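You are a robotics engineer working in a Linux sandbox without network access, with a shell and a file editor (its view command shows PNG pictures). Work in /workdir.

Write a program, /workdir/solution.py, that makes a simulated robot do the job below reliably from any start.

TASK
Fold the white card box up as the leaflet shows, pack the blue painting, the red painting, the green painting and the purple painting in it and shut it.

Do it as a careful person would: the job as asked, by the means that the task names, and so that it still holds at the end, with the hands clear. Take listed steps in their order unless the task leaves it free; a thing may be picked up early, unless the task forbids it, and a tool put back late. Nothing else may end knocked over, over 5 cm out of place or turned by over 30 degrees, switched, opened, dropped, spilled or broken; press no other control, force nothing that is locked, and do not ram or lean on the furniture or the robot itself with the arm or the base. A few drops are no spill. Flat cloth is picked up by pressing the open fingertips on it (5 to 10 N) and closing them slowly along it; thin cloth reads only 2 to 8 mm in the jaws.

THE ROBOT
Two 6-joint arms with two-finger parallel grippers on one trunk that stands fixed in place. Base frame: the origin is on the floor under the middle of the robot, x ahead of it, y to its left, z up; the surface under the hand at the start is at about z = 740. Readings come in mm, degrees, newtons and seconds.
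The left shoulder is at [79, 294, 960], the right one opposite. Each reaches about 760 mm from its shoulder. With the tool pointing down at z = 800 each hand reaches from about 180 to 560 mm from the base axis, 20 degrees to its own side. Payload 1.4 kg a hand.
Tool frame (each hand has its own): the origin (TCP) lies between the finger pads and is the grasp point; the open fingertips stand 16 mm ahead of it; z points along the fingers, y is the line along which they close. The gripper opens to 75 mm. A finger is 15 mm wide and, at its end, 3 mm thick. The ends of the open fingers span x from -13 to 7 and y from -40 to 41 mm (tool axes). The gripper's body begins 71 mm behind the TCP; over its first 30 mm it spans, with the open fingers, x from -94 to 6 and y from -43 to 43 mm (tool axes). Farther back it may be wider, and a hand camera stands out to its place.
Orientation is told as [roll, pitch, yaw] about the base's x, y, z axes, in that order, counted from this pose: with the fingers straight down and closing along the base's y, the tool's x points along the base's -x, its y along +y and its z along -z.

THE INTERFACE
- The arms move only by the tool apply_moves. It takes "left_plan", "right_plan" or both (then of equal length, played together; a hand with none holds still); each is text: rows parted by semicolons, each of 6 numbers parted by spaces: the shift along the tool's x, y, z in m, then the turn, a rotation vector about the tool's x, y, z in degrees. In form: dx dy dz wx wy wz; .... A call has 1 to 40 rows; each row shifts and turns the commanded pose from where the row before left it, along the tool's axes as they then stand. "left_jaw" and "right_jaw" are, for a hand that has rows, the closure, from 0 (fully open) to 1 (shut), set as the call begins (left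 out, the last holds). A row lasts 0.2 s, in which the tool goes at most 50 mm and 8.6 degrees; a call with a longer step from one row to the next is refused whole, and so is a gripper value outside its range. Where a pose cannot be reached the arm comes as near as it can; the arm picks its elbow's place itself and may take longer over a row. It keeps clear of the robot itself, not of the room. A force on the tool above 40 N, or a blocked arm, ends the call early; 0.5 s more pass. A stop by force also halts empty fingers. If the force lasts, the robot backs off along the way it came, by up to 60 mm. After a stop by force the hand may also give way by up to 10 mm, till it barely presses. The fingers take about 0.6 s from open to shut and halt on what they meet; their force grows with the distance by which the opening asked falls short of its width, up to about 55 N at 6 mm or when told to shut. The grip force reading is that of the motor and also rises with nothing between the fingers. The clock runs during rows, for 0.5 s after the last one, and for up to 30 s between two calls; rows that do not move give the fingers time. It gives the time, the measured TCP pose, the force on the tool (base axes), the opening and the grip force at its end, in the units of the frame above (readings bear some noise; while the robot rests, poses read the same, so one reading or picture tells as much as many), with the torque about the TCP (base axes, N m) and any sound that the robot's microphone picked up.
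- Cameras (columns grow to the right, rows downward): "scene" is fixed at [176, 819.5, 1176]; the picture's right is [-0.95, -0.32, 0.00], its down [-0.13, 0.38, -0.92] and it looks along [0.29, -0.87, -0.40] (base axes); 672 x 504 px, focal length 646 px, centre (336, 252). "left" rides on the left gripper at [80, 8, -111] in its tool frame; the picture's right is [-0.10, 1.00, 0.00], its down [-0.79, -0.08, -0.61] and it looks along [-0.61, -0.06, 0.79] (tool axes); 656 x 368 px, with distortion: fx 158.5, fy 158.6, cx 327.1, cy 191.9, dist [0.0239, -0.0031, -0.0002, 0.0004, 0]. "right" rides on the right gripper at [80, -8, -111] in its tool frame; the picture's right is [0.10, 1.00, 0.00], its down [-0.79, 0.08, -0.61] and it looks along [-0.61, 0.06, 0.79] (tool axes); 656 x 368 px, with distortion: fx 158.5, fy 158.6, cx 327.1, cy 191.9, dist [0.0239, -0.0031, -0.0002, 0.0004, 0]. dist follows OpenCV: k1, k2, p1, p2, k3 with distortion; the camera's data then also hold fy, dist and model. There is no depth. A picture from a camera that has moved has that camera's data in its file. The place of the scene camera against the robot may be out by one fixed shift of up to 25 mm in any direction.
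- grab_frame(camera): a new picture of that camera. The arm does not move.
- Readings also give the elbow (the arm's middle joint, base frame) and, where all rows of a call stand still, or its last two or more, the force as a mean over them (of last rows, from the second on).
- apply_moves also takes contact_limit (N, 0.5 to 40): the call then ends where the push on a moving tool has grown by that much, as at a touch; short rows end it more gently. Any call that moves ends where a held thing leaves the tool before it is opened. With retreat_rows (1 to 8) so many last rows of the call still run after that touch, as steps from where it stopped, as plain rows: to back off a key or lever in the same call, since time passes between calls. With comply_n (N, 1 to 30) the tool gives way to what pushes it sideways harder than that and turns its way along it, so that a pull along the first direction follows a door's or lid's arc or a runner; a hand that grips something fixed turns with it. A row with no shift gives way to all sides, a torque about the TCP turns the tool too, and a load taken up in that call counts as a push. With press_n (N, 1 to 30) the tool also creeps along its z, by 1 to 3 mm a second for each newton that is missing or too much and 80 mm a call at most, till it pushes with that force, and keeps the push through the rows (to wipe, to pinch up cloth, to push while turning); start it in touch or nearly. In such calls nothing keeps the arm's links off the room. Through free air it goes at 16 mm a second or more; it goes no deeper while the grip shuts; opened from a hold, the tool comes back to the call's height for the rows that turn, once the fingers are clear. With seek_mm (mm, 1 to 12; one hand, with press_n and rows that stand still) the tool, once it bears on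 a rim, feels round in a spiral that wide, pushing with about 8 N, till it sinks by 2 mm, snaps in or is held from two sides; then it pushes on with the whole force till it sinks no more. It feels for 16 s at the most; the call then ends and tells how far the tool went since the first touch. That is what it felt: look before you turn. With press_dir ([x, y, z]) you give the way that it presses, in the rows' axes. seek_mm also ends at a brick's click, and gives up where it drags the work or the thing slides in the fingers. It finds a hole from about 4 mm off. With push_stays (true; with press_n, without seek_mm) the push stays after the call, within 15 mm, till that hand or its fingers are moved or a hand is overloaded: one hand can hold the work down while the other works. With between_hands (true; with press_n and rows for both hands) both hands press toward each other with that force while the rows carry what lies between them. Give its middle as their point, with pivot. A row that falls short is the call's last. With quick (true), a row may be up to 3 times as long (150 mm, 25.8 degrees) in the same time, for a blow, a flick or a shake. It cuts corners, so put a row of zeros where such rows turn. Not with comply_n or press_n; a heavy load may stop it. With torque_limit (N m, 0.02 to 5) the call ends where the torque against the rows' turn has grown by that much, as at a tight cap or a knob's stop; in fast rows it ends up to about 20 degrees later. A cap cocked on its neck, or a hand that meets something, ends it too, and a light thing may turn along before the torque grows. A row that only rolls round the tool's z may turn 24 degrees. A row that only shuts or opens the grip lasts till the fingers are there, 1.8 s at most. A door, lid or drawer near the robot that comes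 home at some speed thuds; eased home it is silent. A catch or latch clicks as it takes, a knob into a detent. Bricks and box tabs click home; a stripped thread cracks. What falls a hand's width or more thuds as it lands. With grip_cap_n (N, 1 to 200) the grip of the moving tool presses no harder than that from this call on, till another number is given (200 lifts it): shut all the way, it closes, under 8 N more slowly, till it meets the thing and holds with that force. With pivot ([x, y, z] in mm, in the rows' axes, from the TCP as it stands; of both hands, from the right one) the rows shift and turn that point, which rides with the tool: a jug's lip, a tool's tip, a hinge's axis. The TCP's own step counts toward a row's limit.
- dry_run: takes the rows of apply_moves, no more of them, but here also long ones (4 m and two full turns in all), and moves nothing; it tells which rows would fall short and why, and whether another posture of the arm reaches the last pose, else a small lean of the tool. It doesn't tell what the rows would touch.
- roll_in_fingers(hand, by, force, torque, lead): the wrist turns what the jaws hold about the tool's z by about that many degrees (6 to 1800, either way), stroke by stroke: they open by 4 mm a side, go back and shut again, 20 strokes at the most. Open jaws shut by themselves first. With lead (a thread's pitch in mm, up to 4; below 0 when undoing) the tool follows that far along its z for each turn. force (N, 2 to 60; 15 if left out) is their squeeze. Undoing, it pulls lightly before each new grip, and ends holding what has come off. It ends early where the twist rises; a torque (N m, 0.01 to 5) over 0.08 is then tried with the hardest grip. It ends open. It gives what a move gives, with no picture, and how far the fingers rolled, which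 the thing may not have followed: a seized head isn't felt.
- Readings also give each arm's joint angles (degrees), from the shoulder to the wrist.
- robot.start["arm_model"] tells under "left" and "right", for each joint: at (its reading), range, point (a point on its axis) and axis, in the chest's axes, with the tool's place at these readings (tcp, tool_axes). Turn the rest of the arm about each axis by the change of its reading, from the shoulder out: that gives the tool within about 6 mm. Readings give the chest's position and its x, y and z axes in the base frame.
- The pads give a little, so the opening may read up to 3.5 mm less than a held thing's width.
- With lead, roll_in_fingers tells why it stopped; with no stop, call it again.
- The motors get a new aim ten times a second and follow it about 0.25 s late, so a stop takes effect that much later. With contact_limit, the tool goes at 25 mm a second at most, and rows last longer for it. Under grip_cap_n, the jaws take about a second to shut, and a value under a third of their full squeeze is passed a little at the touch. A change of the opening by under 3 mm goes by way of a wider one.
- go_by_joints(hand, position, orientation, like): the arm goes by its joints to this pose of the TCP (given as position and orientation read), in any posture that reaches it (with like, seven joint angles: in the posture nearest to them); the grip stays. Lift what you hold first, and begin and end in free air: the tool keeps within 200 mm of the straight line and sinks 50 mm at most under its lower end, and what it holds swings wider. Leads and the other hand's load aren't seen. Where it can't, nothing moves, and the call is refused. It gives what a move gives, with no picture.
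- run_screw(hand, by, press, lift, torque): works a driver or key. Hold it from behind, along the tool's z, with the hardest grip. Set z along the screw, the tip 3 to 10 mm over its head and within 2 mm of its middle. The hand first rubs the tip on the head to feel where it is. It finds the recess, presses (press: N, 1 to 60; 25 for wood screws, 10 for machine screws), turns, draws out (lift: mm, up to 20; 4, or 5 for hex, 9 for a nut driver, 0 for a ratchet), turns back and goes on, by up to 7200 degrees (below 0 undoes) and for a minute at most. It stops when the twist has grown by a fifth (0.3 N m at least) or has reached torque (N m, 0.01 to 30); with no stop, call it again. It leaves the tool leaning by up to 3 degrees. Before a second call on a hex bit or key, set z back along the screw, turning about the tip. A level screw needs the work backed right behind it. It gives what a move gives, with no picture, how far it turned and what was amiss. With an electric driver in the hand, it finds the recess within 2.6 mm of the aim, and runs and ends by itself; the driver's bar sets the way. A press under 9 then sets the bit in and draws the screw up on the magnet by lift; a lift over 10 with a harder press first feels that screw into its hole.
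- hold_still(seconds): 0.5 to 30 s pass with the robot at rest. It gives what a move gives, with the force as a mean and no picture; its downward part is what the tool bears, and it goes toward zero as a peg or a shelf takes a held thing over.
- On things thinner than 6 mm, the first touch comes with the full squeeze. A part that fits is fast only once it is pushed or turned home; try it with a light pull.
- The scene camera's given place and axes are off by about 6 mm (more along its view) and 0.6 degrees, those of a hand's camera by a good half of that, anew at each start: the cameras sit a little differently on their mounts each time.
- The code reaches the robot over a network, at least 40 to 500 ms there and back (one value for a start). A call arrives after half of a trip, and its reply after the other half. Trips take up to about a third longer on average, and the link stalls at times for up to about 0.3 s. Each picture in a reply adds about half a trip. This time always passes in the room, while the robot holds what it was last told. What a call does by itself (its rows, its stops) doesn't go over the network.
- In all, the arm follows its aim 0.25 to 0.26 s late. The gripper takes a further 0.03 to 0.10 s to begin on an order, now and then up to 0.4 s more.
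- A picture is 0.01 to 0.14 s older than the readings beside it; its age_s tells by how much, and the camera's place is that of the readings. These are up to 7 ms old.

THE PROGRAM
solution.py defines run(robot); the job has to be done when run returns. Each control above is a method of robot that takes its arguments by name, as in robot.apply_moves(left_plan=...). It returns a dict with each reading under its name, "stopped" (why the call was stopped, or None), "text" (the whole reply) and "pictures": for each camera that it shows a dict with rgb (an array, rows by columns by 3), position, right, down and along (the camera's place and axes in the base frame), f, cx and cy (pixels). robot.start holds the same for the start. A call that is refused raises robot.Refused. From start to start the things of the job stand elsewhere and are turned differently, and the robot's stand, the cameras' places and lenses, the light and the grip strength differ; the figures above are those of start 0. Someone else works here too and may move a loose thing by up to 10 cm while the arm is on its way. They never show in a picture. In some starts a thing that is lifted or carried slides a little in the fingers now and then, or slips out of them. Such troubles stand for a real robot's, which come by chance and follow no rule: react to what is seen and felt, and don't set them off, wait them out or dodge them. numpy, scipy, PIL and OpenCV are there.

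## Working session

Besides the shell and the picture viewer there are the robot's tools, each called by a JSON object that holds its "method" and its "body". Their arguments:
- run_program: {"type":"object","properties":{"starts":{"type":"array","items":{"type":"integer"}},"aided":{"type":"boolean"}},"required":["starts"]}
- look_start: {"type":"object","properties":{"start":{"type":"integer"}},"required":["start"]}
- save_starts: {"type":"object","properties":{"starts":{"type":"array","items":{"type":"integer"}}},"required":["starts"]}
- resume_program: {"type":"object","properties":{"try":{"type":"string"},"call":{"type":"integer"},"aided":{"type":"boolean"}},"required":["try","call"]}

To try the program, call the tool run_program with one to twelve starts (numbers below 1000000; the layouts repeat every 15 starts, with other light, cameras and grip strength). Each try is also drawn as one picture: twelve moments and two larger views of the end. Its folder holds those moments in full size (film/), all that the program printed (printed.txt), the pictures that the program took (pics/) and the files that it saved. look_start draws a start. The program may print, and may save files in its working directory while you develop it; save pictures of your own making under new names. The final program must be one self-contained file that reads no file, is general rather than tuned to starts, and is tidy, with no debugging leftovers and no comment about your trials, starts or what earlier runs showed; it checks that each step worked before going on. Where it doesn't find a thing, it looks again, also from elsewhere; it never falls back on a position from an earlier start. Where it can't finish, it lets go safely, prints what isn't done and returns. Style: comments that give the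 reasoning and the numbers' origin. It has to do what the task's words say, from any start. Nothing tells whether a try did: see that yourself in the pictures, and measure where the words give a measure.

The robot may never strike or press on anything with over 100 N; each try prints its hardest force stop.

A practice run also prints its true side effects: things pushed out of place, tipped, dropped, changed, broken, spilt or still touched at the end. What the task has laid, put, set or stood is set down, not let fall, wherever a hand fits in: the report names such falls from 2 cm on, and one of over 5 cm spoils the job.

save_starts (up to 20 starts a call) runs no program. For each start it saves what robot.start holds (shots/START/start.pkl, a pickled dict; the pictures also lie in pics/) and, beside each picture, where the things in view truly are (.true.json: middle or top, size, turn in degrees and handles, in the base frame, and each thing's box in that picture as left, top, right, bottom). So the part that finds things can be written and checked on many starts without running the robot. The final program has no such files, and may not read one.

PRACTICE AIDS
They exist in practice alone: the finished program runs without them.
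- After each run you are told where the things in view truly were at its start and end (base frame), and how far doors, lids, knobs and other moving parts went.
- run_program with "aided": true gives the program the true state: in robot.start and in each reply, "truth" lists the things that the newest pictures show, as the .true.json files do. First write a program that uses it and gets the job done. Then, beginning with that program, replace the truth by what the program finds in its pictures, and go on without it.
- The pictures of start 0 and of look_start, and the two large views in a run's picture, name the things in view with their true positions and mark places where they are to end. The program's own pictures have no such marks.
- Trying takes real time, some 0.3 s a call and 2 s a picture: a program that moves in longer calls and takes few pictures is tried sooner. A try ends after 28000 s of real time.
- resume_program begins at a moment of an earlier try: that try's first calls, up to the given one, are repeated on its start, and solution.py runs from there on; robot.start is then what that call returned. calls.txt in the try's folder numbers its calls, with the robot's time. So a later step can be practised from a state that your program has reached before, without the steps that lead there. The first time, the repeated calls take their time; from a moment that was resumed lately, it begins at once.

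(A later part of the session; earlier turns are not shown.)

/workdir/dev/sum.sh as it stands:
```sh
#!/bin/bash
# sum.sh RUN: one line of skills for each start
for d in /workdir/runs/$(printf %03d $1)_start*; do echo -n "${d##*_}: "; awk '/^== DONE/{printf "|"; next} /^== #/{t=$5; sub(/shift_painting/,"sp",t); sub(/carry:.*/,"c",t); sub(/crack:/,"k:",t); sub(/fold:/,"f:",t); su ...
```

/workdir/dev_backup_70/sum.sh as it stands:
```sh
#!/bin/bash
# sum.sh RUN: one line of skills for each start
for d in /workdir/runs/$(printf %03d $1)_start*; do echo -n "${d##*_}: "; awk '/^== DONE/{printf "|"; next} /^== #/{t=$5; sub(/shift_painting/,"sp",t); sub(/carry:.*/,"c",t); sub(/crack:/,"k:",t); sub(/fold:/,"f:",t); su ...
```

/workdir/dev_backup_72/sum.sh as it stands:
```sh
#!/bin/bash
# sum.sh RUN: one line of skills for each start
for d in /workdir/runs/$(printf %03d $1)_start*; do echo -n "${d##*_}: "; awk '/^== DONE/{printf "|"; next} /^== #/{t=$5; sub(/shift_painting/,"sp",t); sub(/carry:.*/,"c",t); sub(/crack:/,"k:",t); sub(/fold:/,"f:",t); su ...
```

```bash
cd /workdir/dev; ./sum.sh 72; for s in 15 17 19 21 22 24 25 26 28 29; do tail -1 ../runs/072_start$s/log.txt | grep -oE "'(back|lid|flap|top|wingL|wingR|heelL|heelR)': -?[0-9]+" | tr -d "'" | tr '\n' ' '; echo; done
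```

```text
start15: calibrate |sp:blue sp:green sp:red sp:purple |drag:400,0,-90 drag:400,0,-90 k:sideR k:sideL f:sideR f:sideL f:sideL |c t:earR t:heelR c t:earL t:heelL |c heave:front c crease_roll roll_front |c k:wingR k:wingL f:wingR f:wingL |c heave:flap f:flap |raise_back |c sp:blue sp:red sp:green sp:purple MV sp:purple |c shut |!! The box is folded, packed a t1251 cpu91
start17: calibrate |sp:purple R#48 sp:purple sp:blue sp:red sp:green |k:sideR k:sideL f:sideR f:sideR f:sideL f:sideL |c t:earR t:heelR c t:earL t:heelL |c heave:front c crease_roll roll_front R#389 reseat_front |c k:wingR k:wingL f:wingR f:wingL |c heave:flap f:flap |raise_back |c sp:blue sp:red sp:green sp:purple MV sp:purple |c shut |!! The box is folded, packed a t1284 cpu89
start19: calibrate |sp:blue sp:green sp:red sp:purple R#83 sp:purple |drag:400,0,-90 k:sideR k:sideL f:sideR R#157 k:sideR f:sideR f:sideL |c t:earR t:heelR c t:earL t:heelL |c heave:front c crease_roll roll_front |c k:wingR k:wingL f:wingR f:wingL |c heave:flap f:flap |raise_back |c sp:blue sp:red sp:green sp:purple |c shut |!! The box is folded, packed a t1329 cpu90
start20: calibrate |sp:green sp:blue sp:purple sp:red |drag:400,0,90 k:sideR R#116 k:sideR R#140 k:sideR R#164 k:sideR HALT t292 cpu16
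start21: calibrate |sp:purple sp:red sp:green sp:blue |drag:400,0,-90 k:sideR k:sideL f:sideR f:sideL |c t:earR t:heelR c t:earL t:heelL |c heave:front c crease_roll roll_front |c c c k:wingR k:wingL f:wingR f:wingL |c heave:flap f:flap |raise_back |c sp:blue sp:red sp:green sp:purple |c shut |!! The box is folded, packed a t1413 cpu83
start22: calibrate |sp:blue sp:red sp:purple sp:green |k:sideR k:sideL f:sideR f:sideR f:sideL f:sideL |c t:earR t:heelR c t:earL t:heelL |c heave:front c crease_roll roll_front |c k:wingR k:wingL f:wingR f:wingL |c heave:flap f:flap |raise_back |c sp:blue sp:red sp:green sp:purple |c shut |!! The box is folded, packed a t1380 cpu90
start23: calibrate |sp:blue sp:red sp:purple |drag:400,0,-90 k:sideR k:sideL f:sideR f:sideL f:sideL |c t:earR t:heelR c t:earL t:heelL c |c heave:front c crease_roll roll_front R#358 c reseat_front roll_front R#433 roll_front R#470 c roll_front HALT t929 cpu82
start24: calibrate |sp:purple sp:blue sp:red sp:green |drag:400,0,-90 k:sideR k:sideL f:sideR f:sideR f:sideL |c t:earR t:heelR c t:earL t:heelL |c heave:front c crease_roll roll_front |c k:wingR k:wingL f:wingR f:wingL |c heave:flap f:flap |raise_back |c sp:blue sp:red sp:green sp:purple |c shut |!! The box is folded, packed a t1413 cpu96
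start25: calibrate |sp:green MV sp:green sp:red sp:purple sp:blue |k:sideR k:sideL f:sideR f:sideL |c t:earR t:heelR c t:earL t:heelL |c heave:front c crease_roll roll_front R#331 c roll_front |c c c k:wingR k:wingL f:wingR f:wingL |c heave:flap f:flap |raise_back |c sp:blue sp:red sp:green sp:purple |c shut |!! The box is folded, packed a t1292 cpu103
start26: calibrate |sp:green sp:purple sp:red |k:sideR R#96 k:sideR k:sideL f:sideR f:sideL |c t:earR t:heelR c t:earL t:heelL |c heave:front R#311 heave:front c crease_roll roll_front |c c c k:wingR k:wingL f:wingR f:wingL |c heave:flap f:flap |raise_back |c sp:blue sp:red R#612 sp:red sp:green MV sp:green sp:purple |c shut |!! The box is folded, packed a t1261 cpu93
start28: calibrate |sp:red sp:purple sp:green sp:blue |k:sideR k:sideL f:sideR f:sideL f:sideL |c t:earR t:heelR c t:earL t:heelL |c heave:front c crease_roll roll_front R#348 roll_front |c k:wingR k:wingL f:wingR f:wingL |c heave:flap f:flap |raise_back |c sp:blue sp:red sp:green sp:purple |c shut |!! The box is folded, packed a t1455 cpu97
start29: calibrate |sp:blue sp:green sp:red sp:purple |k:sideR R#103 k:sideR k:sideL f:sideR R#157 f:sideR f:sideL |c t:earR t:heelR c t:earL t:heelL |c heave:front c crease_roll roll_front |c c c k:wingR k:wingL f:wingR f:wingL |c heave:flap f:flap |raise_back |c sp:blue sp:red MV sp:red sp:green sp:purple |c shut |!! The box is folded, packed a t1243 cpu87
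heelR: 89 wingR: 97 top: 92 back: 88 heelL: 90 wingL: 97 lid: 95 flap: 84 
heelL: 89 top: 91 heelR: 89 back: 88 lid: 95 wingL: 97 wingR: 97 flap: 84 
top: 81 back: 87 heelL: 90 heelR: 90 wingL: 97 lid: 96 wingR: 98 flap: 84 
top: 92 heelL: 90 wingL: 98 back: 88 heelR: 89 lid: 95 flap: 84 wingR: 98 
heelR: 90 top: 81 wingR: 97 back: 87 heelL: 90 wingL: 98 lid: 96 flap: 84 
top: 81 heelR: 90 wingR: 98 back: 88 heelL: 89 wingL: 98 lid: 95 flap: 85 
top: 81 heelR: 90 back: 87 heelL: 90 lid: 96 wingL: 97 wingR: 97 flap: 84 
top: 80 heelR: 90 heelL: 90 back: 89 lid: 94 wingL: 96 wingR: 97 flap: 86 
top: 81 back: 87 heelL: 90 heelR: 90 wingL: 97 lid: 96 wingR: 98 flap: 84 
top: 91 heelR: 89 back: 88 wingR: 96 heelL: 89 wingL: 96 lid: 95 flap: 84 
```

View /workdir/runs/072_start21/film.png

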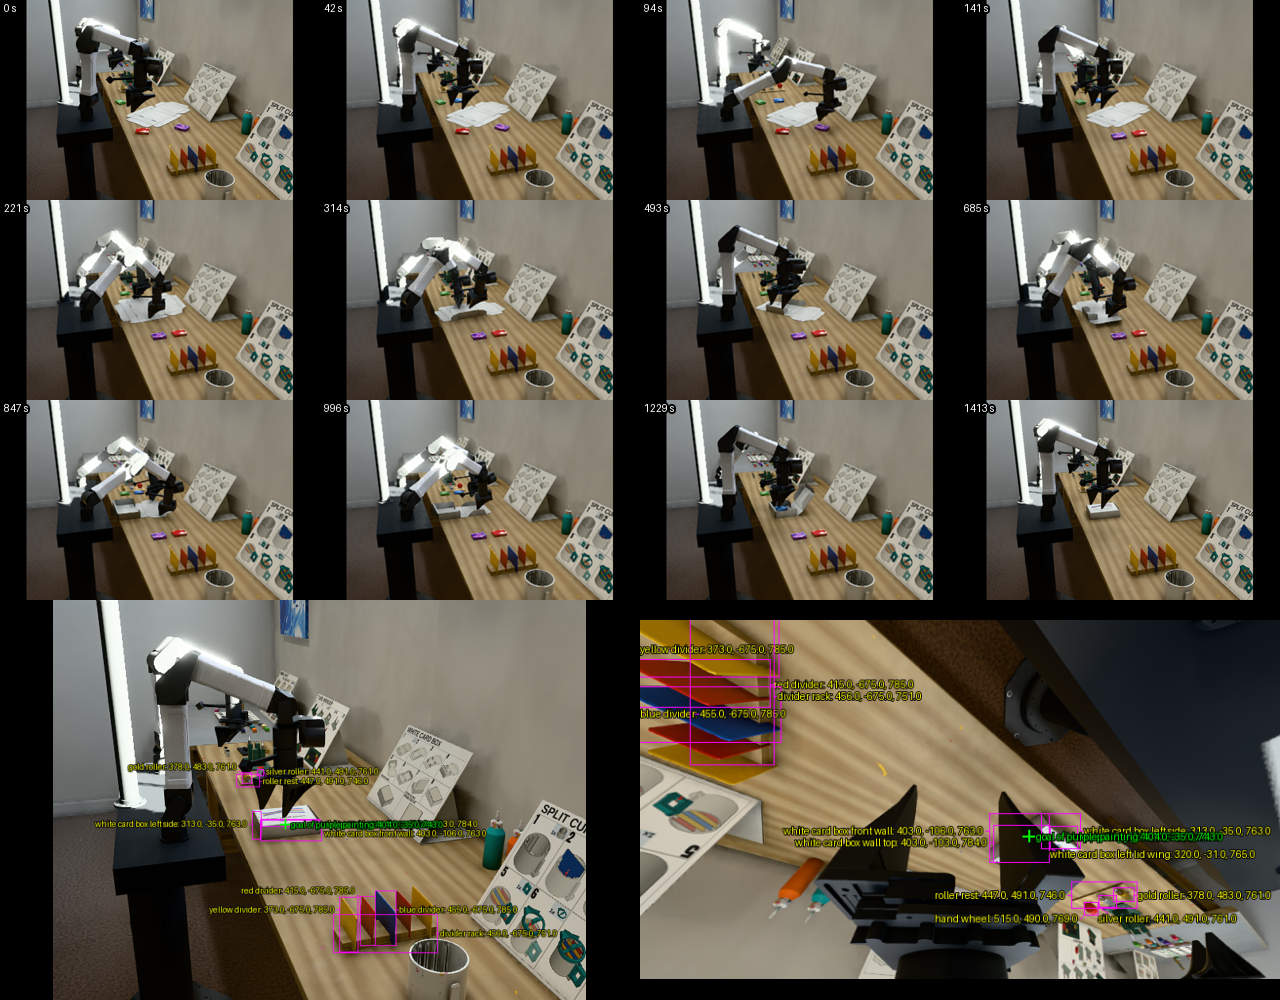

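```bash
cd /workdir/dev; wc -l p_*.py; cat mk.sh; cat lg.sh; cat sum.sh
```

```text
   329 p_arm.py
    81 p_cal.py
   138 p_core.py
   140 p_dev.py
    49 p_devmove.py
   559 p_fold.py
   176 p_job.py
   112 p_lid.py
    41 p_paint.py
    44 p_script.py
   413 p_see.py
  2082 total
#!/bin/bash
# mk.sh [python lines]: dev build; mk.sh final: plain build
cd /workdir/dev; cat p_core.py p_see.py p_paint.py p_arm.py p_cal.py p_fold.py p_lid.py p_job.py > ../solution.py
if [ "$1" != final ]; then cat p_dev.py >> ../solution.py; for l in "$@"; do echo "$l" >> ../solution.py; done; fi; python3 -m py_compile ../solution.py
#!/bin/bash
# lg.sh RUN START [from] [to] [regex]
f=$(ls -d /workdir/runs/$(printf %03d $1)_start$2 | tail -1)
awk -v a=${3:-0} -v b=${4:-99999} '/^#/{n=substr($1,2)+0} /^== #/{n=substr($2,2)+0} n>=a&&n<=b' $f/log.txt | grep -E "${5:-.}" | sed 's/ e\[0 0 0\]//g' | cut -c1-${W:-170}
#!/bin/bash
# sum.sh RUN: one line of skills for each start
for d in /workdir/runs/$(printf %03d $1)_start*; do echo -n "${d##*_}: "; awk '/^== DONE/{printf "|"; next} /^== #/{t=$5; sub(/shift_painting/,"sp",t); sub(/carry:.*/,"c",t); sub(/crack:/,"k:",t); sub(/fold:/,"f:",t); sub(/tuck:/,"t:",t); sub(/recover/,"R"$2,t); printf "%s ",t} /MOVED/{printf "MV "} /^HALT/{printf "HALT "} /^!! (Not|The box)/{printf "%s ",substr($0,1,30)} /^END/{printf "%s %s",$2,$3} /^Traceback/{printf "EXC "}' $d/log.txt; echo; done
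```

```bash
cd /workdir/dev; cat p_core.py p_see.py
```

```text
import collections
import contextlib
import functools
import itertools

import numpy as np
import cv2
from scipy.optimize import least_squares
from scipy.spatial import ConvexHull
from scipy.spatial.distance import cdist
from scipy.spatial.transform import Rotation as Ro

HANDS = ('left', 'right')
TABLE = 740.0
X, Y, Z = np.eye(3)


def rot(axis, deg):
    axis = np.asarray(axis, float)
    return cv2.Rodrigues(axis / np.linalg.norm(axis) * np.radians(deg))[0]


def rotvec(R):
    return np.degrees(Ro.from_matrix(R).as_rotvec())


def tf(R=None, p=None):
    T = np.eye(4)
    if R is not None:
        T[:3, :3] = R
    if p is not None:
        T[:3, 3] = p
    return T


def inv(T):
    return tf(T[:3, :3].T, -T[:3, :3].T @ T[:3, 3])


def ap(T, P):
    return np.asarray(P, float) @ T[:3, :3].T + T[:3, 3]


def about(axis, deg, point):
    R = rot(axis, deg)
    point = np.asarray(point, float)
    return tf(R, point - R @ point)


def shifted(T, d):
    return tf(T[:3, :3], T[:3, 3] + np.asarray(d, float))


def blend(A, B, t):
    w = Ro.from_matrix(A[:3, :3].T @ B[:3, :3]).as_rotvec()
    return tf(A[:3, :3] @ cv2.Rodrigues(w * t)[0], A[:3, 3] * (1 - t) + B[:3, 3] * t)


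def wrap(a):
    return (a + 180.0) % 360.0 - 180.0


DOWN = np.diag([-1.0, 1.0, -1.0])
SIGN = {'left': -1.0, 'right': 1.0}
HOME = np.array([[0.0, 0, 1], [0, 1, 0], [-1, 0, 0]])
LIMITS = np.array([[-148, 173], [-88, 118], [2, 175], [-88, 88], [2, 178], [-118, 118.0]])
UPPER, FORE, WRIST = 264.0, np.array([245.0, 60.0]), 74.0
TIP = 15.5
WRIST_TO_TIP = np.array([44.0, 0.0, 166.3 + TIP])


def arm_base(hand):
    return np.array([60.0, -300.0 * SIGN[hand], 960.0])


def link_frames(hand, q):
    """The frames of upper arm, forearm, the two wrist links and the fingertips, for six joint angles."""
    s = SIGN[hand]
    R1 = rot(Z, s * q[0])
    R2 = R1 @ rot(Y, q[1])
    R3 = R2 @ rot(Y, q[2] - 90)
    R4 = R3 @ rot(Y, q[3])
    R5 = R4 @ rot(Z, -s * (q[4] - 90))
    R = R5 @ rot(X, s * q[5]) @ HOME
    shoulder = arm_base(hand) + R1 @ [20, 0, 0]
    elbow = shoulder + R2 @ [0, 0, UPPER]
    fourth = elbow + R3 @ [FORE[0], 0, FORE[1]]
    wrist = fourth + R4 @ [WRIST, 0, 0]
    return np.array([tf(R2, shoulder), tf(R3, elbow), tf(R4, fourth), tf(R5, wrist), tf(R, wrist + R @ WRIST_TO_TIP)])


def forward(hand, q):
    """The fingertips' pose, and each joint's point and axis."""
    s, F = SIGN[hand], link_frames(hand, q)
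    across = F[0, :3, 1]
    return F[4], np.array([arm_base(hand), *F[[0, 1, 2, 3, 3], :3, 3]]), np.array([s * Z, across, across, across, -s * F[2, :3, 2], s * F[3, :3, 0]])


def inverse(hand, T):
    """Joint angles (elbow up) for a tool pose, and the least room (degrees) left to a joint's end."""
    s = SIGN[hand]
    w = T[:3, 3] - T[:3, :3] @ WRIST_TO_TIP - arm_base(hand)
    yaw = np.degrees(np.arctan2(w[1], w[0]))
    M = rot(Z, -yaw) @ T[:3, :3] @ HOME.T
    side = np.degrees(np.arcsin(np.clip(M[1, 0], -1, 1)))
    pitch = np.degrees(np.arctan2(-M[2, 0], M[0, 0]))
    if pitch < -90:
        pitch += 360
    roll = np.degrees(np.arctan2(-M[1, 2], M[1, 1]))
    r = np.hypot(w[0], w[1]) - 20 - WRIST * np.cos(np.radians(pitch))
    h = w[2] + WRIST * np.sin(np.radians(pitch))
    d, fore = np.hypot(r, h), np.hypot(*FORE)
    bend = np.degrees(np.arccos(np.clip((d * d - UPPER ** 2 - fore ** 2) / (2 * UPPER * fore), -1, 1)))
    lean = np.degrees(np.arctan2(r, h) - np.arctan2(fore * np.sin(np.radians(bend)), UPPER + fore * np.cos(np.radians(bend))))
    elbow = bend + np.degrees(np.arctan2(FORE[1], FORE[0]))
    q = np.array([s * yaw, lean, elbow, pitch - lean - elbow + 90, 90 - s * side, s * roll])
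    room = min((q - LIMITS[:, 0]).min(), (LIMITS[:, 1] - q).min(), bend - 15 - max(0, d - UPPER - fore))
    return q, room


def read_pose(reply, hand):
    R = Ro.from_euler('xyz', reply[hand + '_orientation'], degrees=True).as_matrix() @ DOWN
    return tf(R, reply[hand + '_position'] + TIP * R[:, 2])


def tool(p, yaw=0.0, pitch=0.0, roll=0.0):
    """pitch > 0: fingers point forward (away from the camera's side); roll > 0: fingers point to the left."""
    return tf(rot(Z, yaw) @ rot(Y, -pitch) @ rot(X, roll) @ DOWN, p)


def hand_parts(gap):
    """Points on the outline of each finger, of the gripper's body and of its camera."""
    fingers = [[(x, side * (gap / 2 + t * (3 + 0.3 * d)), -d) for d in (0, 8, 16, 24, 32, 40, 45, 50, 55, 70) for t in (0, 1)
                for x in np.linspace(max(-95, -6 - d - 2.3 * max(0, d - 40)), 6, 2 + d // 7)] for side in (-1, 1)]
    body = [(x, y, z) for x in range(-94, 7, 20) for y in (-50, 0, 50) for z in (-62, -87, -117, -150, -200)]
    camera = [(x, y, z) for x in (70, 105) for y in (-20, 20) for z in (-100, -135)]
    return [np.array(part, float) for part in (*fingers, body, camera)]


# ---------------------------------------------------------------- the box

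CARD = 3.0


def _panels():
    """name: (parent, point on the crease, axis that folds it up, outline, which outline edges are cut)."""
    def both(half, cuts):
        return half + [(-x, y) for x, y in half[::-1]], cuts
    table = {
        'floor': (None, None, None, *both([(91.5, -69), (91.5, 69)], '0000')),
        'front': ('floor', (0, -69), -X, *both([(93.2, -112.2), (93.2, -75), (91.5, -69)], '100010')),
        'top': ('front', (0, -112.2), -X, *both([(89, -118.7), (89, -112.2)], '0000')),
        'inner': ('top', (0, -118.7), -X, *both([(32, -160.3), (35, -163.2), (66.5, -163.2), (69, -160.3), (86, -160.3), (89, -118.7)], '010110110101')),
        'back': ('floor', (0, 69), X, *both([(91.5, 69), (91.5, 112.3)], '1010')),
        'lid': ('back', (0, 112.3), X, *both([(87, 112.3), (87, 240)], '0000')),
        'flap': ('lid', (0, 240), X, *both([(82.5, 240), (70.6, 275.7)], '1110')),
    }
    right = {
        'side': ('floor', (91.5, 0), -Y, [(91.5, -65.7), (134.6, -65.7), (134.6, 65.7), (91.5, 65.7)], '0100'),
        'ear': ('side', (0, -65.7), -X, [(94.8, -122), (122.7, -122), (132.7, -101.7), (132.7, -65.7), (94.8, -65.7)], '11101'),
        'heel': ('side', (0, 65.7), X, [(94.8, 65.7), (132.7, 65.7), (132.7, 96.4), (122.7, 116.6), (94.8, 116.6)], '01111'),
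        'wing': ('lid', (87, 0), -Y, [(87, 118.5), (94, 119.5), (98.5, 122.2), (110.4, 135.2), (122.2, 157), (122.2, 220.6), (87, 234.4)], '0011110'),
    }
    for name, (parent, point, axis, outline, cuts) in right.items():
        table[name + 'R'] = (parent + 'R' * (parent == 'side'), point, axis, outline, cuts)
        table[name + 'L'] = (parent + 'L' * (parent == 'side'), (-point[0], point[1]), axis * [1, -1, 1],
                             [(-x, y) for x, y in outline[::-1]], cuts[-2::-1] + cuts[-1])
    return table


PANELS = _panels()
NAMES = list(PANELS)
CREASES = NAMES[1:]
SLOTS = [[(s * 50.3 - 18.3, -64.9), (s * 50.3 - 18.3, -60.3), (s * 50.3 + 18.3, -60.3), (s * 50.3 + 18.3, -64.9)] for s in (1, -1)]


def _edge_samples(step=5.0):
    """Points along the cut edges and the creases: panel, flat place, direction, and whether the edge is cut."""
    rows = []
    loops = [(k, PANELS[n][3], PANELS[n][4]) for k, n in enumerate(NAMES)] + [(0, slot, '1111') for slot in SLOTS]
    for k, outline, cuts in loops:
        _, point, axis = PANELS[NAMES[k]][:3]
        for a, b, cut in zip(np.array(outline, float), np.roll(outline, -1, 0), cuts):
            length = np.linalg.norm(b - a)
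            if cut == '1' or (k and np.allclose((np.array([a, b]) - point) @ axis[1::-1], 0)):
                n = max(1, int((length - 4) / step))
                d = (b - a) / length
                rows += [(k, *(a + b) / 2 + d * step * (i - (n - 1) / 2), *d, cut == '1') for i in range(n)]
    rows = np.array(rows)
    return rows[:, 0].astype(int), rows[:, 1:3], rows[:, 3:5], rows[:, 5] > 0


def _borders():
    """Each panel's convex hull as eight half planes (x, y, offset), negative inside."""
    out = np.tile([0.0, 0.0, -1.0], (len(NAMES), 8, 1))
    for k, name in enumerate(NAMES):
        planes = ConvexHull(PANELS[name][3]).equations
        out[k, :len(planes)] = planes
    return out


def _rim(name):
    """A panel's outline in pieces so short that the lens leaves them straight."""
    outline = np.array(PANELS[name][3], float)
    P = np.vstack([np.linspace(a, b, 1 + int(np.linalg.norm(b - a) / 20), endpoint=False) for a, b in zip(outline, np.roll(outline, -1, 0))])
    return np.c_[P, np.full(len(P), CARD / 2)]


def lineage(name):
    return [name] + (lineage(PANELS[name][0]) if PANELS[name][0] else [])


EDGE_PANEL, EDGE_POINT, EDGE_ALONG, EDGE_CUT = _edge_samples()
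BORDERS, RIMS = _borders(), [_rim(name) for name in NAMES]
PARENT = np.array([NAMES.index(PANELS[name][0] or name) for name in NAMES])
MOVES = np.array([[crease in lineage(name) for crease in NAMES] for name in NAMES])


def frames(angles):
    """For each panel the move that takes its flat coordinates to its folded place in the floor's frame."""
    out = {'floor': np.eye(4)}
    for name in CREASES:
        parent, point, axis = PANELS[name][:3]
        out[name] = out[parent] @ about(axis, angles.get(name, 0.0), [*point, CARD / 2])
    return out


def placed(B, angles):
    return B @ np.array(list(frames(angles).values()))


def yaw_of(B):
    return np.degrees(np.arctan2(B[1, 0], B[0, 0]))


def flat_pose(x, y, yaw):
    return tf(rot(Z, yaw), [x, y, TABLE])


def slid(B, step):
    """The pose moved over the bench by (x, y, yaw)."""
    return tf(rot(Z, step[2]) @ B[:3, :3], B[:3, 3] + [step[0], step[1], 0])


# ---------------------------------------------------------------- pictures

BENCH = np.array([1.0, 0.84, 0.61])


class View:
    """One picture, with its lens and the best known pose of its camera.

    `tint` is the bench's colour in this camera; `hands` are the grippers' poses and openings, which tell their black from shadow.
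    """

    def __init__(self, picture, tint=None, pose=None, hands=None):
        axes = np.array([picture['right'], picture['down'], picture['along']], float).T
        self.pose = tf(Ro.from_matrix(axes).as_matrix(), picture['position']) if pose is None else pose
        self.f = np.array([picture['f'], picture.get('fy', picture['f'])], float)
        self.centre = np.array([picture['cx'], picture['cy']], float)
        self.dist = np.array(picture.get('dist', np.zeros(5)), float)
        rgb = np.asarray(picture['rgb'], np.float32)
        self.level = float(np.percentile(rgb[..., 2], 97))
        black = (rgb.max(2) < max(45, 0.36 * self.level)).astype(np.uint8)
        if hands:
            near = np.zeros_like(black)
            for T, gap in hands:
                for part in hand_parts(gap):
                    P = ap(T, part)
                    P = P[ap(inv(self.pose), P)[:, 2] > 15]
                    if len(P):
                        cv2.fillConvexPoly(near, cv2.convexHull(self.project(P).astype(np.int32)), 1)
            black &= cv2.dilate(near, np.ones((13, 13), np.uint8))
        self.black = cv2.dilate(cv2.morphologyEx(black, cv2.MORPH_OPEN, np.ones((3, 3) if hands else (9, 9), np.uint8)), np.ones((5, 5), np.uint8))
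        if tint is None:
            P = level_grid((470, 0), (210, 400), 10, TABLE)
            colours = self.sample(rgb, self.project(P), 0)[self.shows(P)]
            tint = np.median(colours / (colours[:, :1] + 1), 0)
        self.tint = tint
        self.rgb = rgb * (BENCH / tint).astype(np.float32)
        self.blue = cv2.GaussianBlur(rgb[..., 2], (0, 0), 0.6)
        soft = cv2.GaussianBlur(self.rgb, (0, 0), 0.8) + 3
        self.pale = np.minimum(soft[..., 2] / soft[..., 0], 1.0)
        card = np.clip((self.pale - 0.76) / 0.1, -1, 1) * (self.black == 0) * (soft.min(2) > 0.4 * soft.max(2))
        card = cv2.resize(card.astype(np.float32), None, fx=1 / 3, fy=1 / 3, interpolation=cv2.INTER_AREA)
        P = self.on_level(3 * np.indices(card.shape)[::-1].reshape(2, -1).T + 1, TABLE).reshape(*card.shape, 3)
        self.card = np.where((np.abs(P[..., 0] - 470) < 280) & (np.abs(P[..., 1]) < 480), card, np.minimum(card, 0))

    def project(self, P, pose=None):
        Pc = ap(inv(self.pose if pose is None else pose), P)
        z = np.maximum(Pc[..., 2], np.hypot(Pc[..., 0], Pc[..., 1]) / 4 + 1e-6)
        x, y = Pc[..., 0] / z, Pc[..., 1] / z
        k1, k2, p1, p2, k3 = self.dist
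        r = np.minimum(x * x + y * y, 7.0)
        g = 1 + r * (k1 + r * (k2 + r * k3))
        return np.stack([x * g + 2 * p1 * x * y + p2 * (r + 2 * x * x), y * g + p1 * (r + 2 * y * y) + 2 * p2 * x * y], -1) * self.f + self.centre

    def rays(self, uv):
        K = np.array([[self.f[0], 0, self.centre[0]], [0, self.f[1], self.centre[1]], [0, 0, 1]])
        xy = cv2.undistortPoints(np.asarray(uv, float).reshape(-1, 1, 2), K, self.dist).reshape(-1, 2)
        return np.c_[xy, np.ones(len(xy))]

    def on_level(self, uv, height):
        """Where these pixels' rays meet a level plane; far away if they don't."""
        d = self.rays(uv) @ self.pose[:3, :3].T
        return self.pose[:3, 3] + d * (self.pose[2, 3] - height) / np.maximum(-d[:, 2:], 1e-3)

    def sample(self, image, uv, outside=np.nan):
        uv = uv.astype(np.float32)
        return cv2.remap(image, uv[..., 0], uv[..., 1], cv2.INTER_LINEAR, borderMode=cv2.BORDER_CONSTANT, borderValue=(outside,) * 3)

    def shows(self, P):
        return self.sample(self.black, self.project(P), 1) == 0


def level_grid(middle, half, scale, height):
    """Points on a level plane: rows run along the base's x, columns along its y."""
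    u, v = (np.arange(-h, h + 1e-6, scale) for h in half)
    return np.stack(np.broadcast_arrays(middle[0] + u[:, None], middle[1] + v[None], height), -1)


def visible_edges(view, pose, F, panels):
    """The samples of these panels that a camera at `pose` should see as an edge: panel, point, pixel, outward normal in the picture, and kind.

    A face that looks up or into the box is white, and ends where the light falls (kind 0). A face that looks at the bench is
    as brown as the bench: there the outline counts, which is a rise of light beyond a dark cut edge (1) or else a step either way (2).
    A crease counts where it is an outline, with both its panels on one side of the line of sight and neither seen nearly edge on,
    and as a ridge between a lit level face and an upright one.
    """
    index = np.flatnonzero(panels[EDGE_PANEL])
    k, cut, eye = EDGE_PANEL[index], EDGE_CUT[index], pose[:3, 3]
    G, flat_out = F[k], EDGE_ALONG[index, ::-1] * [1, -1]
    P = np.einsum('kij,kj->ki', G[:, :3, :2], EDGE_POINT[index]) + G[:, :3, 2] * CARD / 2 + G[:, :3, 3]
    along, out, parent_out = (np.einsum('kij,kj->ki', M[:, :3, :2], d) for M, d in ((G, EDGE_ALONG[index]), (G, flat_out), (F[PARENT[k]], flat_out)))
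    sight = eye - P
    across = np.cross(along, sight)
    across /= np.linalg.norm(across, axis=1)[:, None] + 1e-9
    a, b = (across * out).sum(1), (across * parent_out).sum(1)
    across *= np.sign(a)[:, None]
    side = np.sign((sight * G[:, :3, 2]).sum(1))
    face, strip = G[:, :3, 2] * side[:, None], (sight * out).sum(1) > 0
    kind = np.where(cut & (face[:, 2] > -0.35 * side), 0, np.where(cut & strip, 1, 2))
    ridge = ~cut & (a * b > 0) & (side < 0) & (np.abs(G[:, 2, 2] - F[PARENT[k], 2, 2]) > 0.6) & (np.minimum(G[:, 2, 2], F[PARENT[k], 2, 2]) < -0.6)
    corner = np.where(ridge[:, None], 0.85 * (G[:, :3, 2] + F[PARENT[k], :3, 2]), across)
    P = P + CARD / 2 * np.where(cut[:, None], face * np.where(kind == 1, -1, 1)[:, None], corner * np.where(ridge, -1, 1)[:, None])
    keep = np.where(cut, np.abs(a) > 0.08, ((a * b < 0) | ridge) & (np.abs(a) > 0.25 * (P[:, 2] < TABLE + 6)))
    keep &= view.shows(ap(view.pose @ inv(pose), P)[None])[0]
    k, cut, P, along, across, kind = (values[keep] for values in (k, cut, P, along, across, kind))
    Q, e = ((points[None] - F[:, None, :3, 3]) @ F[:, :3, :3] - CARD / 2 * Z for points in (P, eye[None]))
    t = Q[..., 2] / (Q[..., 2] - e[..., 2] + 1e-9)
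    hit = Q[..., :2] + t[..., None] * (e - Q)[..., :2]
    covered = (t > 0) & (t < 1) & ((hit @ BORDERS[..., :2].transpose(0, 2, 1) + BORDERS[:, None, :, 2]).max(2) < 1.0)
    covered[k, np.arange(len(k))] = False
    covered[PARENT[k], np.arange(len(k))] &= cut
    free = ~covered.any(0)
    uv, ahead, aside = view.project(np.array([P, P + 0.1 * along, P + 0.1 * across])[:, free], pose)
    normal = (ahead - uv)[:, ::-1] * [1, -1]
    normal *= (np.sign(((aside - uv) * normal).sum(1)) / (np.linalg.norm(normal, axis=1) + 1e-12))[:, None]
    return k[free], P[free], uv, normal, kind[free]


def edge_steps(view, uv, normal, kind, reach):
    """How much the picture looks like an edge of that kind, at half-pixel offsets out to `reach` across each sample."""
    s = np.arange(-reach - 1, reach + 1.01, 0.5)
    points = uv[:, None] + s[None, :, None] * normal[:, None]
    blue, pale = (sum(view.sample(image, points + d * normal[:, None, ::-1] * [1, -1]) for d in (-2, 0, 2)) / 3 for image in (view.blue, view.pale))
    blue[view.sample(view.black, points, 1) > 0] = np.nan
    fall = (blue[:, :-4] - blue[:, 4:]) / (np.maximum(blue[:, :-4], blue[:, 4:]) + 0.25 * view.level)
    fade = 0.4 * np.maximum(pale[:, :-4] - pale[:, 4:], 0)
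    white = np.clip((pale[:, :-4] - 0.66) / 0.12, 0, 1) * (np.maximum(fall, -0.6 * fall * (pale[:, 4:] > 0.78)) + fade)
    return s[2:-2], np.nan_to_num(np.choose(kind[:, None], [white, -fall, np.abs(fall) + fade]))


def cover(view, F):
    """How much more card than bench is seen where the box shows white faces, in patches of 5 x 5 pixels."""
    mask, eye = np.zeros(view.card.shape, np.uint8), view.pose[:3, 3]
    rims = [ap(T, rim) for T, rim in zip(F, RIMS)]
    outlines = np.split(np.round((view.project(np.vstack(rims)) - 1) / 3 * 8).astype(np.int32), np.cumsum([len(rim) for rim in RIMS])[:-1])
    side = np.sign(((eye - F[:, :3, 3]) * F[:, :3, 2]).sum(1))
    for k in np.argsort([(rim[:, 2].max() > TABLE + 12) * 1000 - np.linalg.norm(rim.mean(0) - eye) for rim in rims]):
        cv2.fillPoly(mask, [outlines[k]], int(side[k] * (F[k, 2, 2] + 0.35) > 0), shift=3)
    return float(view.card[mask > 0].sum()) * 9 / 25


def agreement(views, cameras, F, panels, reach):
    """Edge samples of these panels that the pictures bear out, less those that they don't, plus a share of the covered card."""
    total = 0.0
    for view, pose in zip(views, cameras):
        uv, normal, kind = visible_edges(view, pose, F, panels)[2:]
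        total += 0.3 * cover(view, F)
        if len(uv):
            total += (np.clip(edge_steps(view, uv, normal, kind, reach)[1].max(1) / 0.16, 0, 1) - 0.55).sum()
    return total


def nudge(C, x):
    """The pose turned about its own origin by x[:3] degrees and shifted by x[3:6] mm."""
    return tf(cv2.Rodrigues(np.radians(x[:3]))[0] @ C[:3, :3], C[:3, 3] + x[3:6])


class Fit:
    """The box's place, its creases and the cameras' poses, drawn to the edges in some pictures by robust least squares.

    `box` (mm, degrees), `creases` (name: degrees) and `camera` (degrees, mm) give how far each may be off; panels of `skip` are left out.
    Afterwards hits and samples count each panel's edge samples that were found and looked for, and spread tells how well each crease is known.
    """

    def __init__(self, views, B, angles, creases, box=(8, 3), camera=(0.25, 0.8), skip=(), reaches=(10, 6, 3, 2, 2)):
        prior = np.r_[box[0], box[0], box[1], [creases.get(name, 0) for name in CREASES], np.tile(np.repeat(camera, 3), len(views))]
        prior, n = np.diag(1 / (prior ** 2 + 1e-6)), 3 + len(CREASES)
        panels, x, H = ~MOVES[:, [NAMES.index(name) for name in skip]].any(1), np.zeros(len(prior)), prior
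        for reach in (*reaches, None):
            self.B, self.angles = slid(B, x), {name: angles.get(name, 0.0) + d for name, d in zip(CREASES, x[3:])}
            self.cameras = [nudge(view.pose, d) for view, d in zip(views, x[n:].reshape(-1, 6))]
            k, miss, J = (np.concatenate(part) for part in zip(*(self.measure(views, i, panels, reach or 2) for i in range(len(views)))))
            found, step = np.isfinite(miss), np.zeros(len(x))
            for _ in range(6 if reach else 0):
                w = 1 / (1 + ((miss + J @ step)[found] / (reach / 4)) ** 2) ** 2 / 0.9 ** 2
                H = J[found].T @ (J[found] * w[:, None]) + prior
                step = -np.linalg.solve(H, J[found].T @ (w * miss[found]) + prior @ x)
            x = x + step
        self.hits, self.samples = (dict(zip(NAMES, np.bincount(some, minlength=len(NAMES)))) for some in (k[np.abs(miss) < 1.0], k))
        spread = np.sqrt(np.diag(np.linalg.inv(H)))
        self.spread, self.doubt = dict(zip(CREASES, spread[3:])), max(spread[0], spread[1], 2 * spread[2])
        self.found = sum(self.hits.values())
        self.missed, self.share = len(k) - self.found, self.found / (len(k) + 1e-9)

    def shows(self, name, expected):
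        """Whether the edges that hang on this crease were found, and tell its angle. Fewer will do if they bear out what was expected."""
        hits, samples = (sum(counts[panel] for panel in NAMES if name in lineage(panel)) for counts in (self.hits, self.samples))
        return hits >= 4 and hits > (0.35 if abs(self.angles[name] - expected) < 4.5 else 0.55) * samples and self.spread[name] < 2.7

    def measure(self, views, i, panels, reach):
        """For each edge sample in one picture: its panel, how many pixels the model lies beyond the edge, and how that changes with each unknown."""
        view, pose, F = views[i], self.cameras[i], placed(self.B, self.angles)
        k, P, uv, normal, kind = visible_edges(view, pose, F, panels)
        J = np.zeros((len(k), 3 + len(CREASES) + 6 * len(views)))
        if not len(k):
            return k, np.zeros(0), J
        s, step = edge_steps(view, uv, normal, kind, reach)
        rows = np.arange(len(k))
        j = np.clip((np.minimum(step, 0.35) * (1 - 0.5 * (s / reach) ** 2) + 0.2 * step).argmax(1), 1, len(s) - 2)
        j = np.clip(j + np.sign(step[rows, j + 1] - step[rows, j - 1]).astype(int) * (np.maximum(step[rows, j + 1], step[rows, j - 1]) > step[rows, j]), 1, len(s) - 2)
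        a, b, c = step[rows, j - 1], step[rows, j], step[rows, j + 1]
        miss = np.where(b > 0.07, -s[j] - 0.25 * np.clip((a - c) / (a - 2 * b + c - 1e-9), -2, 2), np.nan)
        g = ((view.project(P + 0.01 * np.eye(3)[:, None], pose) - uv) * normal).sum(2).T / 0.01

        def turning(point):
            return np.radians(np.cross(P - point, g))
        J[:, :2], J[:, 2] = g[:, :2], turning(self.B[:3, 3])[:, 2]
        for m, name in enumerate(CREASES, 1):
            J[:, 2 + m] = MOVES[k, m] * (turning(ap(F[m], [*PANELS[name][1], CARD / 2])) @ F[m, :3, :3] @ PANELS[name][2])
        J[:, 3 + len(CREASES) + 6 * i:][:, :6] = -np.c_[turning(pose[:3, 3]), g]
        return k, miss, J


STRIDES = [np.array(d) for d in sorted(itertools.product((0, 1, -1), repeat=3), key=np.count_nonzero) if np.count_nonzero(d) < 3]


def climb(score, x, sizes, turn):
    """Hill climbing over (x, y, yaw) in ever shorter strides; `turn` degrees count as one millimetre."""
    for size in sizes:
        for _ in range(6):
            x, last = max((x + size * d * [1, 1, turn] for d in STRIDES), key=score), x
            if np.allclose(x, last):
                break
    return x


def search_box(views, B, angles):
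    """Places near B at which the box's outline covers most card. A loose thing may have been moved by 10 cm."""
    F = placed(np.eye(4), angles)

    def score(x):
        return sum(cover(view, slid(B, x) @ F) for view in views)
    grid = itertools.product(range(-120, 121, 40), range(-120, 121, 40), range(-36, 37, 18))
    return [slid(B, climb(score, x, (16, 8, 4, 2), 0.45)) for x in sorted(grid, key=score)[-4:]]


def scan(views, fit, angles, names):
    """The angles with the named creases set as the pictures bear out best; the expected ones win a near tie."""
    panels, step = MOVES[:, [NAMES.index(name) for name in names]].any(1), 3 * len(names)
    options = [{**angles, **dict(zip(names, values))} for values in itertools.product(*(np.arange(*SPANS.get(name, (0, 125)), step) for name in names))]
    return max([angles] + options, key=lambda option: agreement(views, fit.cameras, placed(fit.B, option), panels, 1 + step / 6) + 3 * (option is angles))


# No crease rests beyond 125 degrees; only the ears can also be bent the wrong way.
SPANS = {'inner': (0, 140), **dict.fromkeys(('earR', 'earL', 'heelR', 'heelL'), (-30, 125))}


def track(views, B, angles, unsure=(), fixed=()):
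    """The fit of the box near B. Each group in `unsure` names creases that may stand at any angle; `fixed` ones can't have moved."""
    creases = {name: 0.6 if name in fixed else 3 for name in CREASES}

    def settle(place):
        return Fit(views, place, angles, {name: spread / 3 for name, spread in creases.items()}, skip=[group[0] for group in unsure], reaches=(10, 8, 6, 4, 2, 2))

    def merit(fit):
        return fit.found - 0.8 * fit.missed + 0.3 * sum(cover(view, placed(fit.B, angles)) for view in views)
    fit = settle(B)
    if fit.share < 0.8 or fit.doubt > 2:
        fit = max([fit] + [settle(place) for place in search_box(views, B, angles)], key=merit)
        fit = max([fit] + [settle(slid(fit.B, 12 * d)) for d in STRIDES[1:] if not d[2]], key=merit)
    for group in unsure:
        angles = scan(views, fit, angles, group)
    return Fit(views, fit.B, angles, {**creases, **{name: 6 for group in unsure for name in group}}, reaches=(5, 3, 2, 2))


def fingertips(view, mount):
    """The pixel of each open finger's point, found as the apex of its dark outline against the card."""
    tips = []
    for guess in view.project(TIP_MARKS, mount):
        u, v = np.meshgrid(np.arange(-13, 13, 0.125), np.arange(-13, 16, 0.125))
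        patch = view.sample(view.blue, np.stack([u, v], -1) + guess)
        dark, light = np.percentile(patch, [4, 70])
        if light - dark < 0.3 * view.level:
            return None
        count, labels, stats, _ = cv2.connectedComponentsWithStats((patch < dark + 0.45 * (light - dark)).astype(np.uint8))
        rows, cols = np.nonzero(labels == 1 + stats[1:, cv2.CC_STAT_AREA].argmax())
        top = rows < rows.min() + 12
        if rows.min() == 0 or np.ptp(cols[top]) > 48:
            return None
        tips.append(guess + [u[0, 0] + cols[top].mean() / 8, v[0, 0] + rows.min() / 8])
    return np.array(tips)


TIP_MARKS = np.array([[6.0, -39.2, -2.1], [6.0, 39.2, -2.1]])


def match_blank(view, middle, span, yaws, scale):
    """The flat blank's best place near `middle`, by its white against the bench."""
    reach = 320
    P = level_grid(middle, (span + reach,) * 2, scale, TABLE + CARD)
    rgb, seen = view.sample(view.rgb, view.project(P), 0), view.shows(P)
    white = np.clip((rgb[..., 2] / (rgb[..., 0] + 1) - 0.77) / 0.08, -1, 1)
    white[(rgb.min(2) < 0.7 * rgb.max(2)) | (rgb[..., 2] < 0.4 * view.level)] = -1
    white = (white * seen).astype(np.float32)
    best = (-np.inf, None)
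    for yaw in yaws:
        R = rot(Z, yaw)[:2, :2]
        shape = np.zeros((int(2 * reach / scale) + 1,) * 2, np.uint8)
        for panel in PANELS.values():
            cv2.fillPoly(shape, [np.round((np.array(panel[3]) @ R.T + reach)[:, ::-1] / scale * 16).astype(np.int32)], 1, shift=4)
        band = np.ones((int(48 / scale) + 1,) * 2, np.uint8)
        template = 2.0 * shape - cv2.dilate(shape, band) - 0.6 * cv2.erode(shape, band)
        scores = cv2.matchTemplate(white, template.astype(np.float32), cv2.TM_CCORR) / np.abs(template).sum()
        _, score, _, (col, row) = cv2.minMaxLoc(scores)
        if score > best[0]:
            best = (score, flat_pose(middle[0] - span + row * scale, middle[1] - span + col * scale, yaw))
    return best[1]
```

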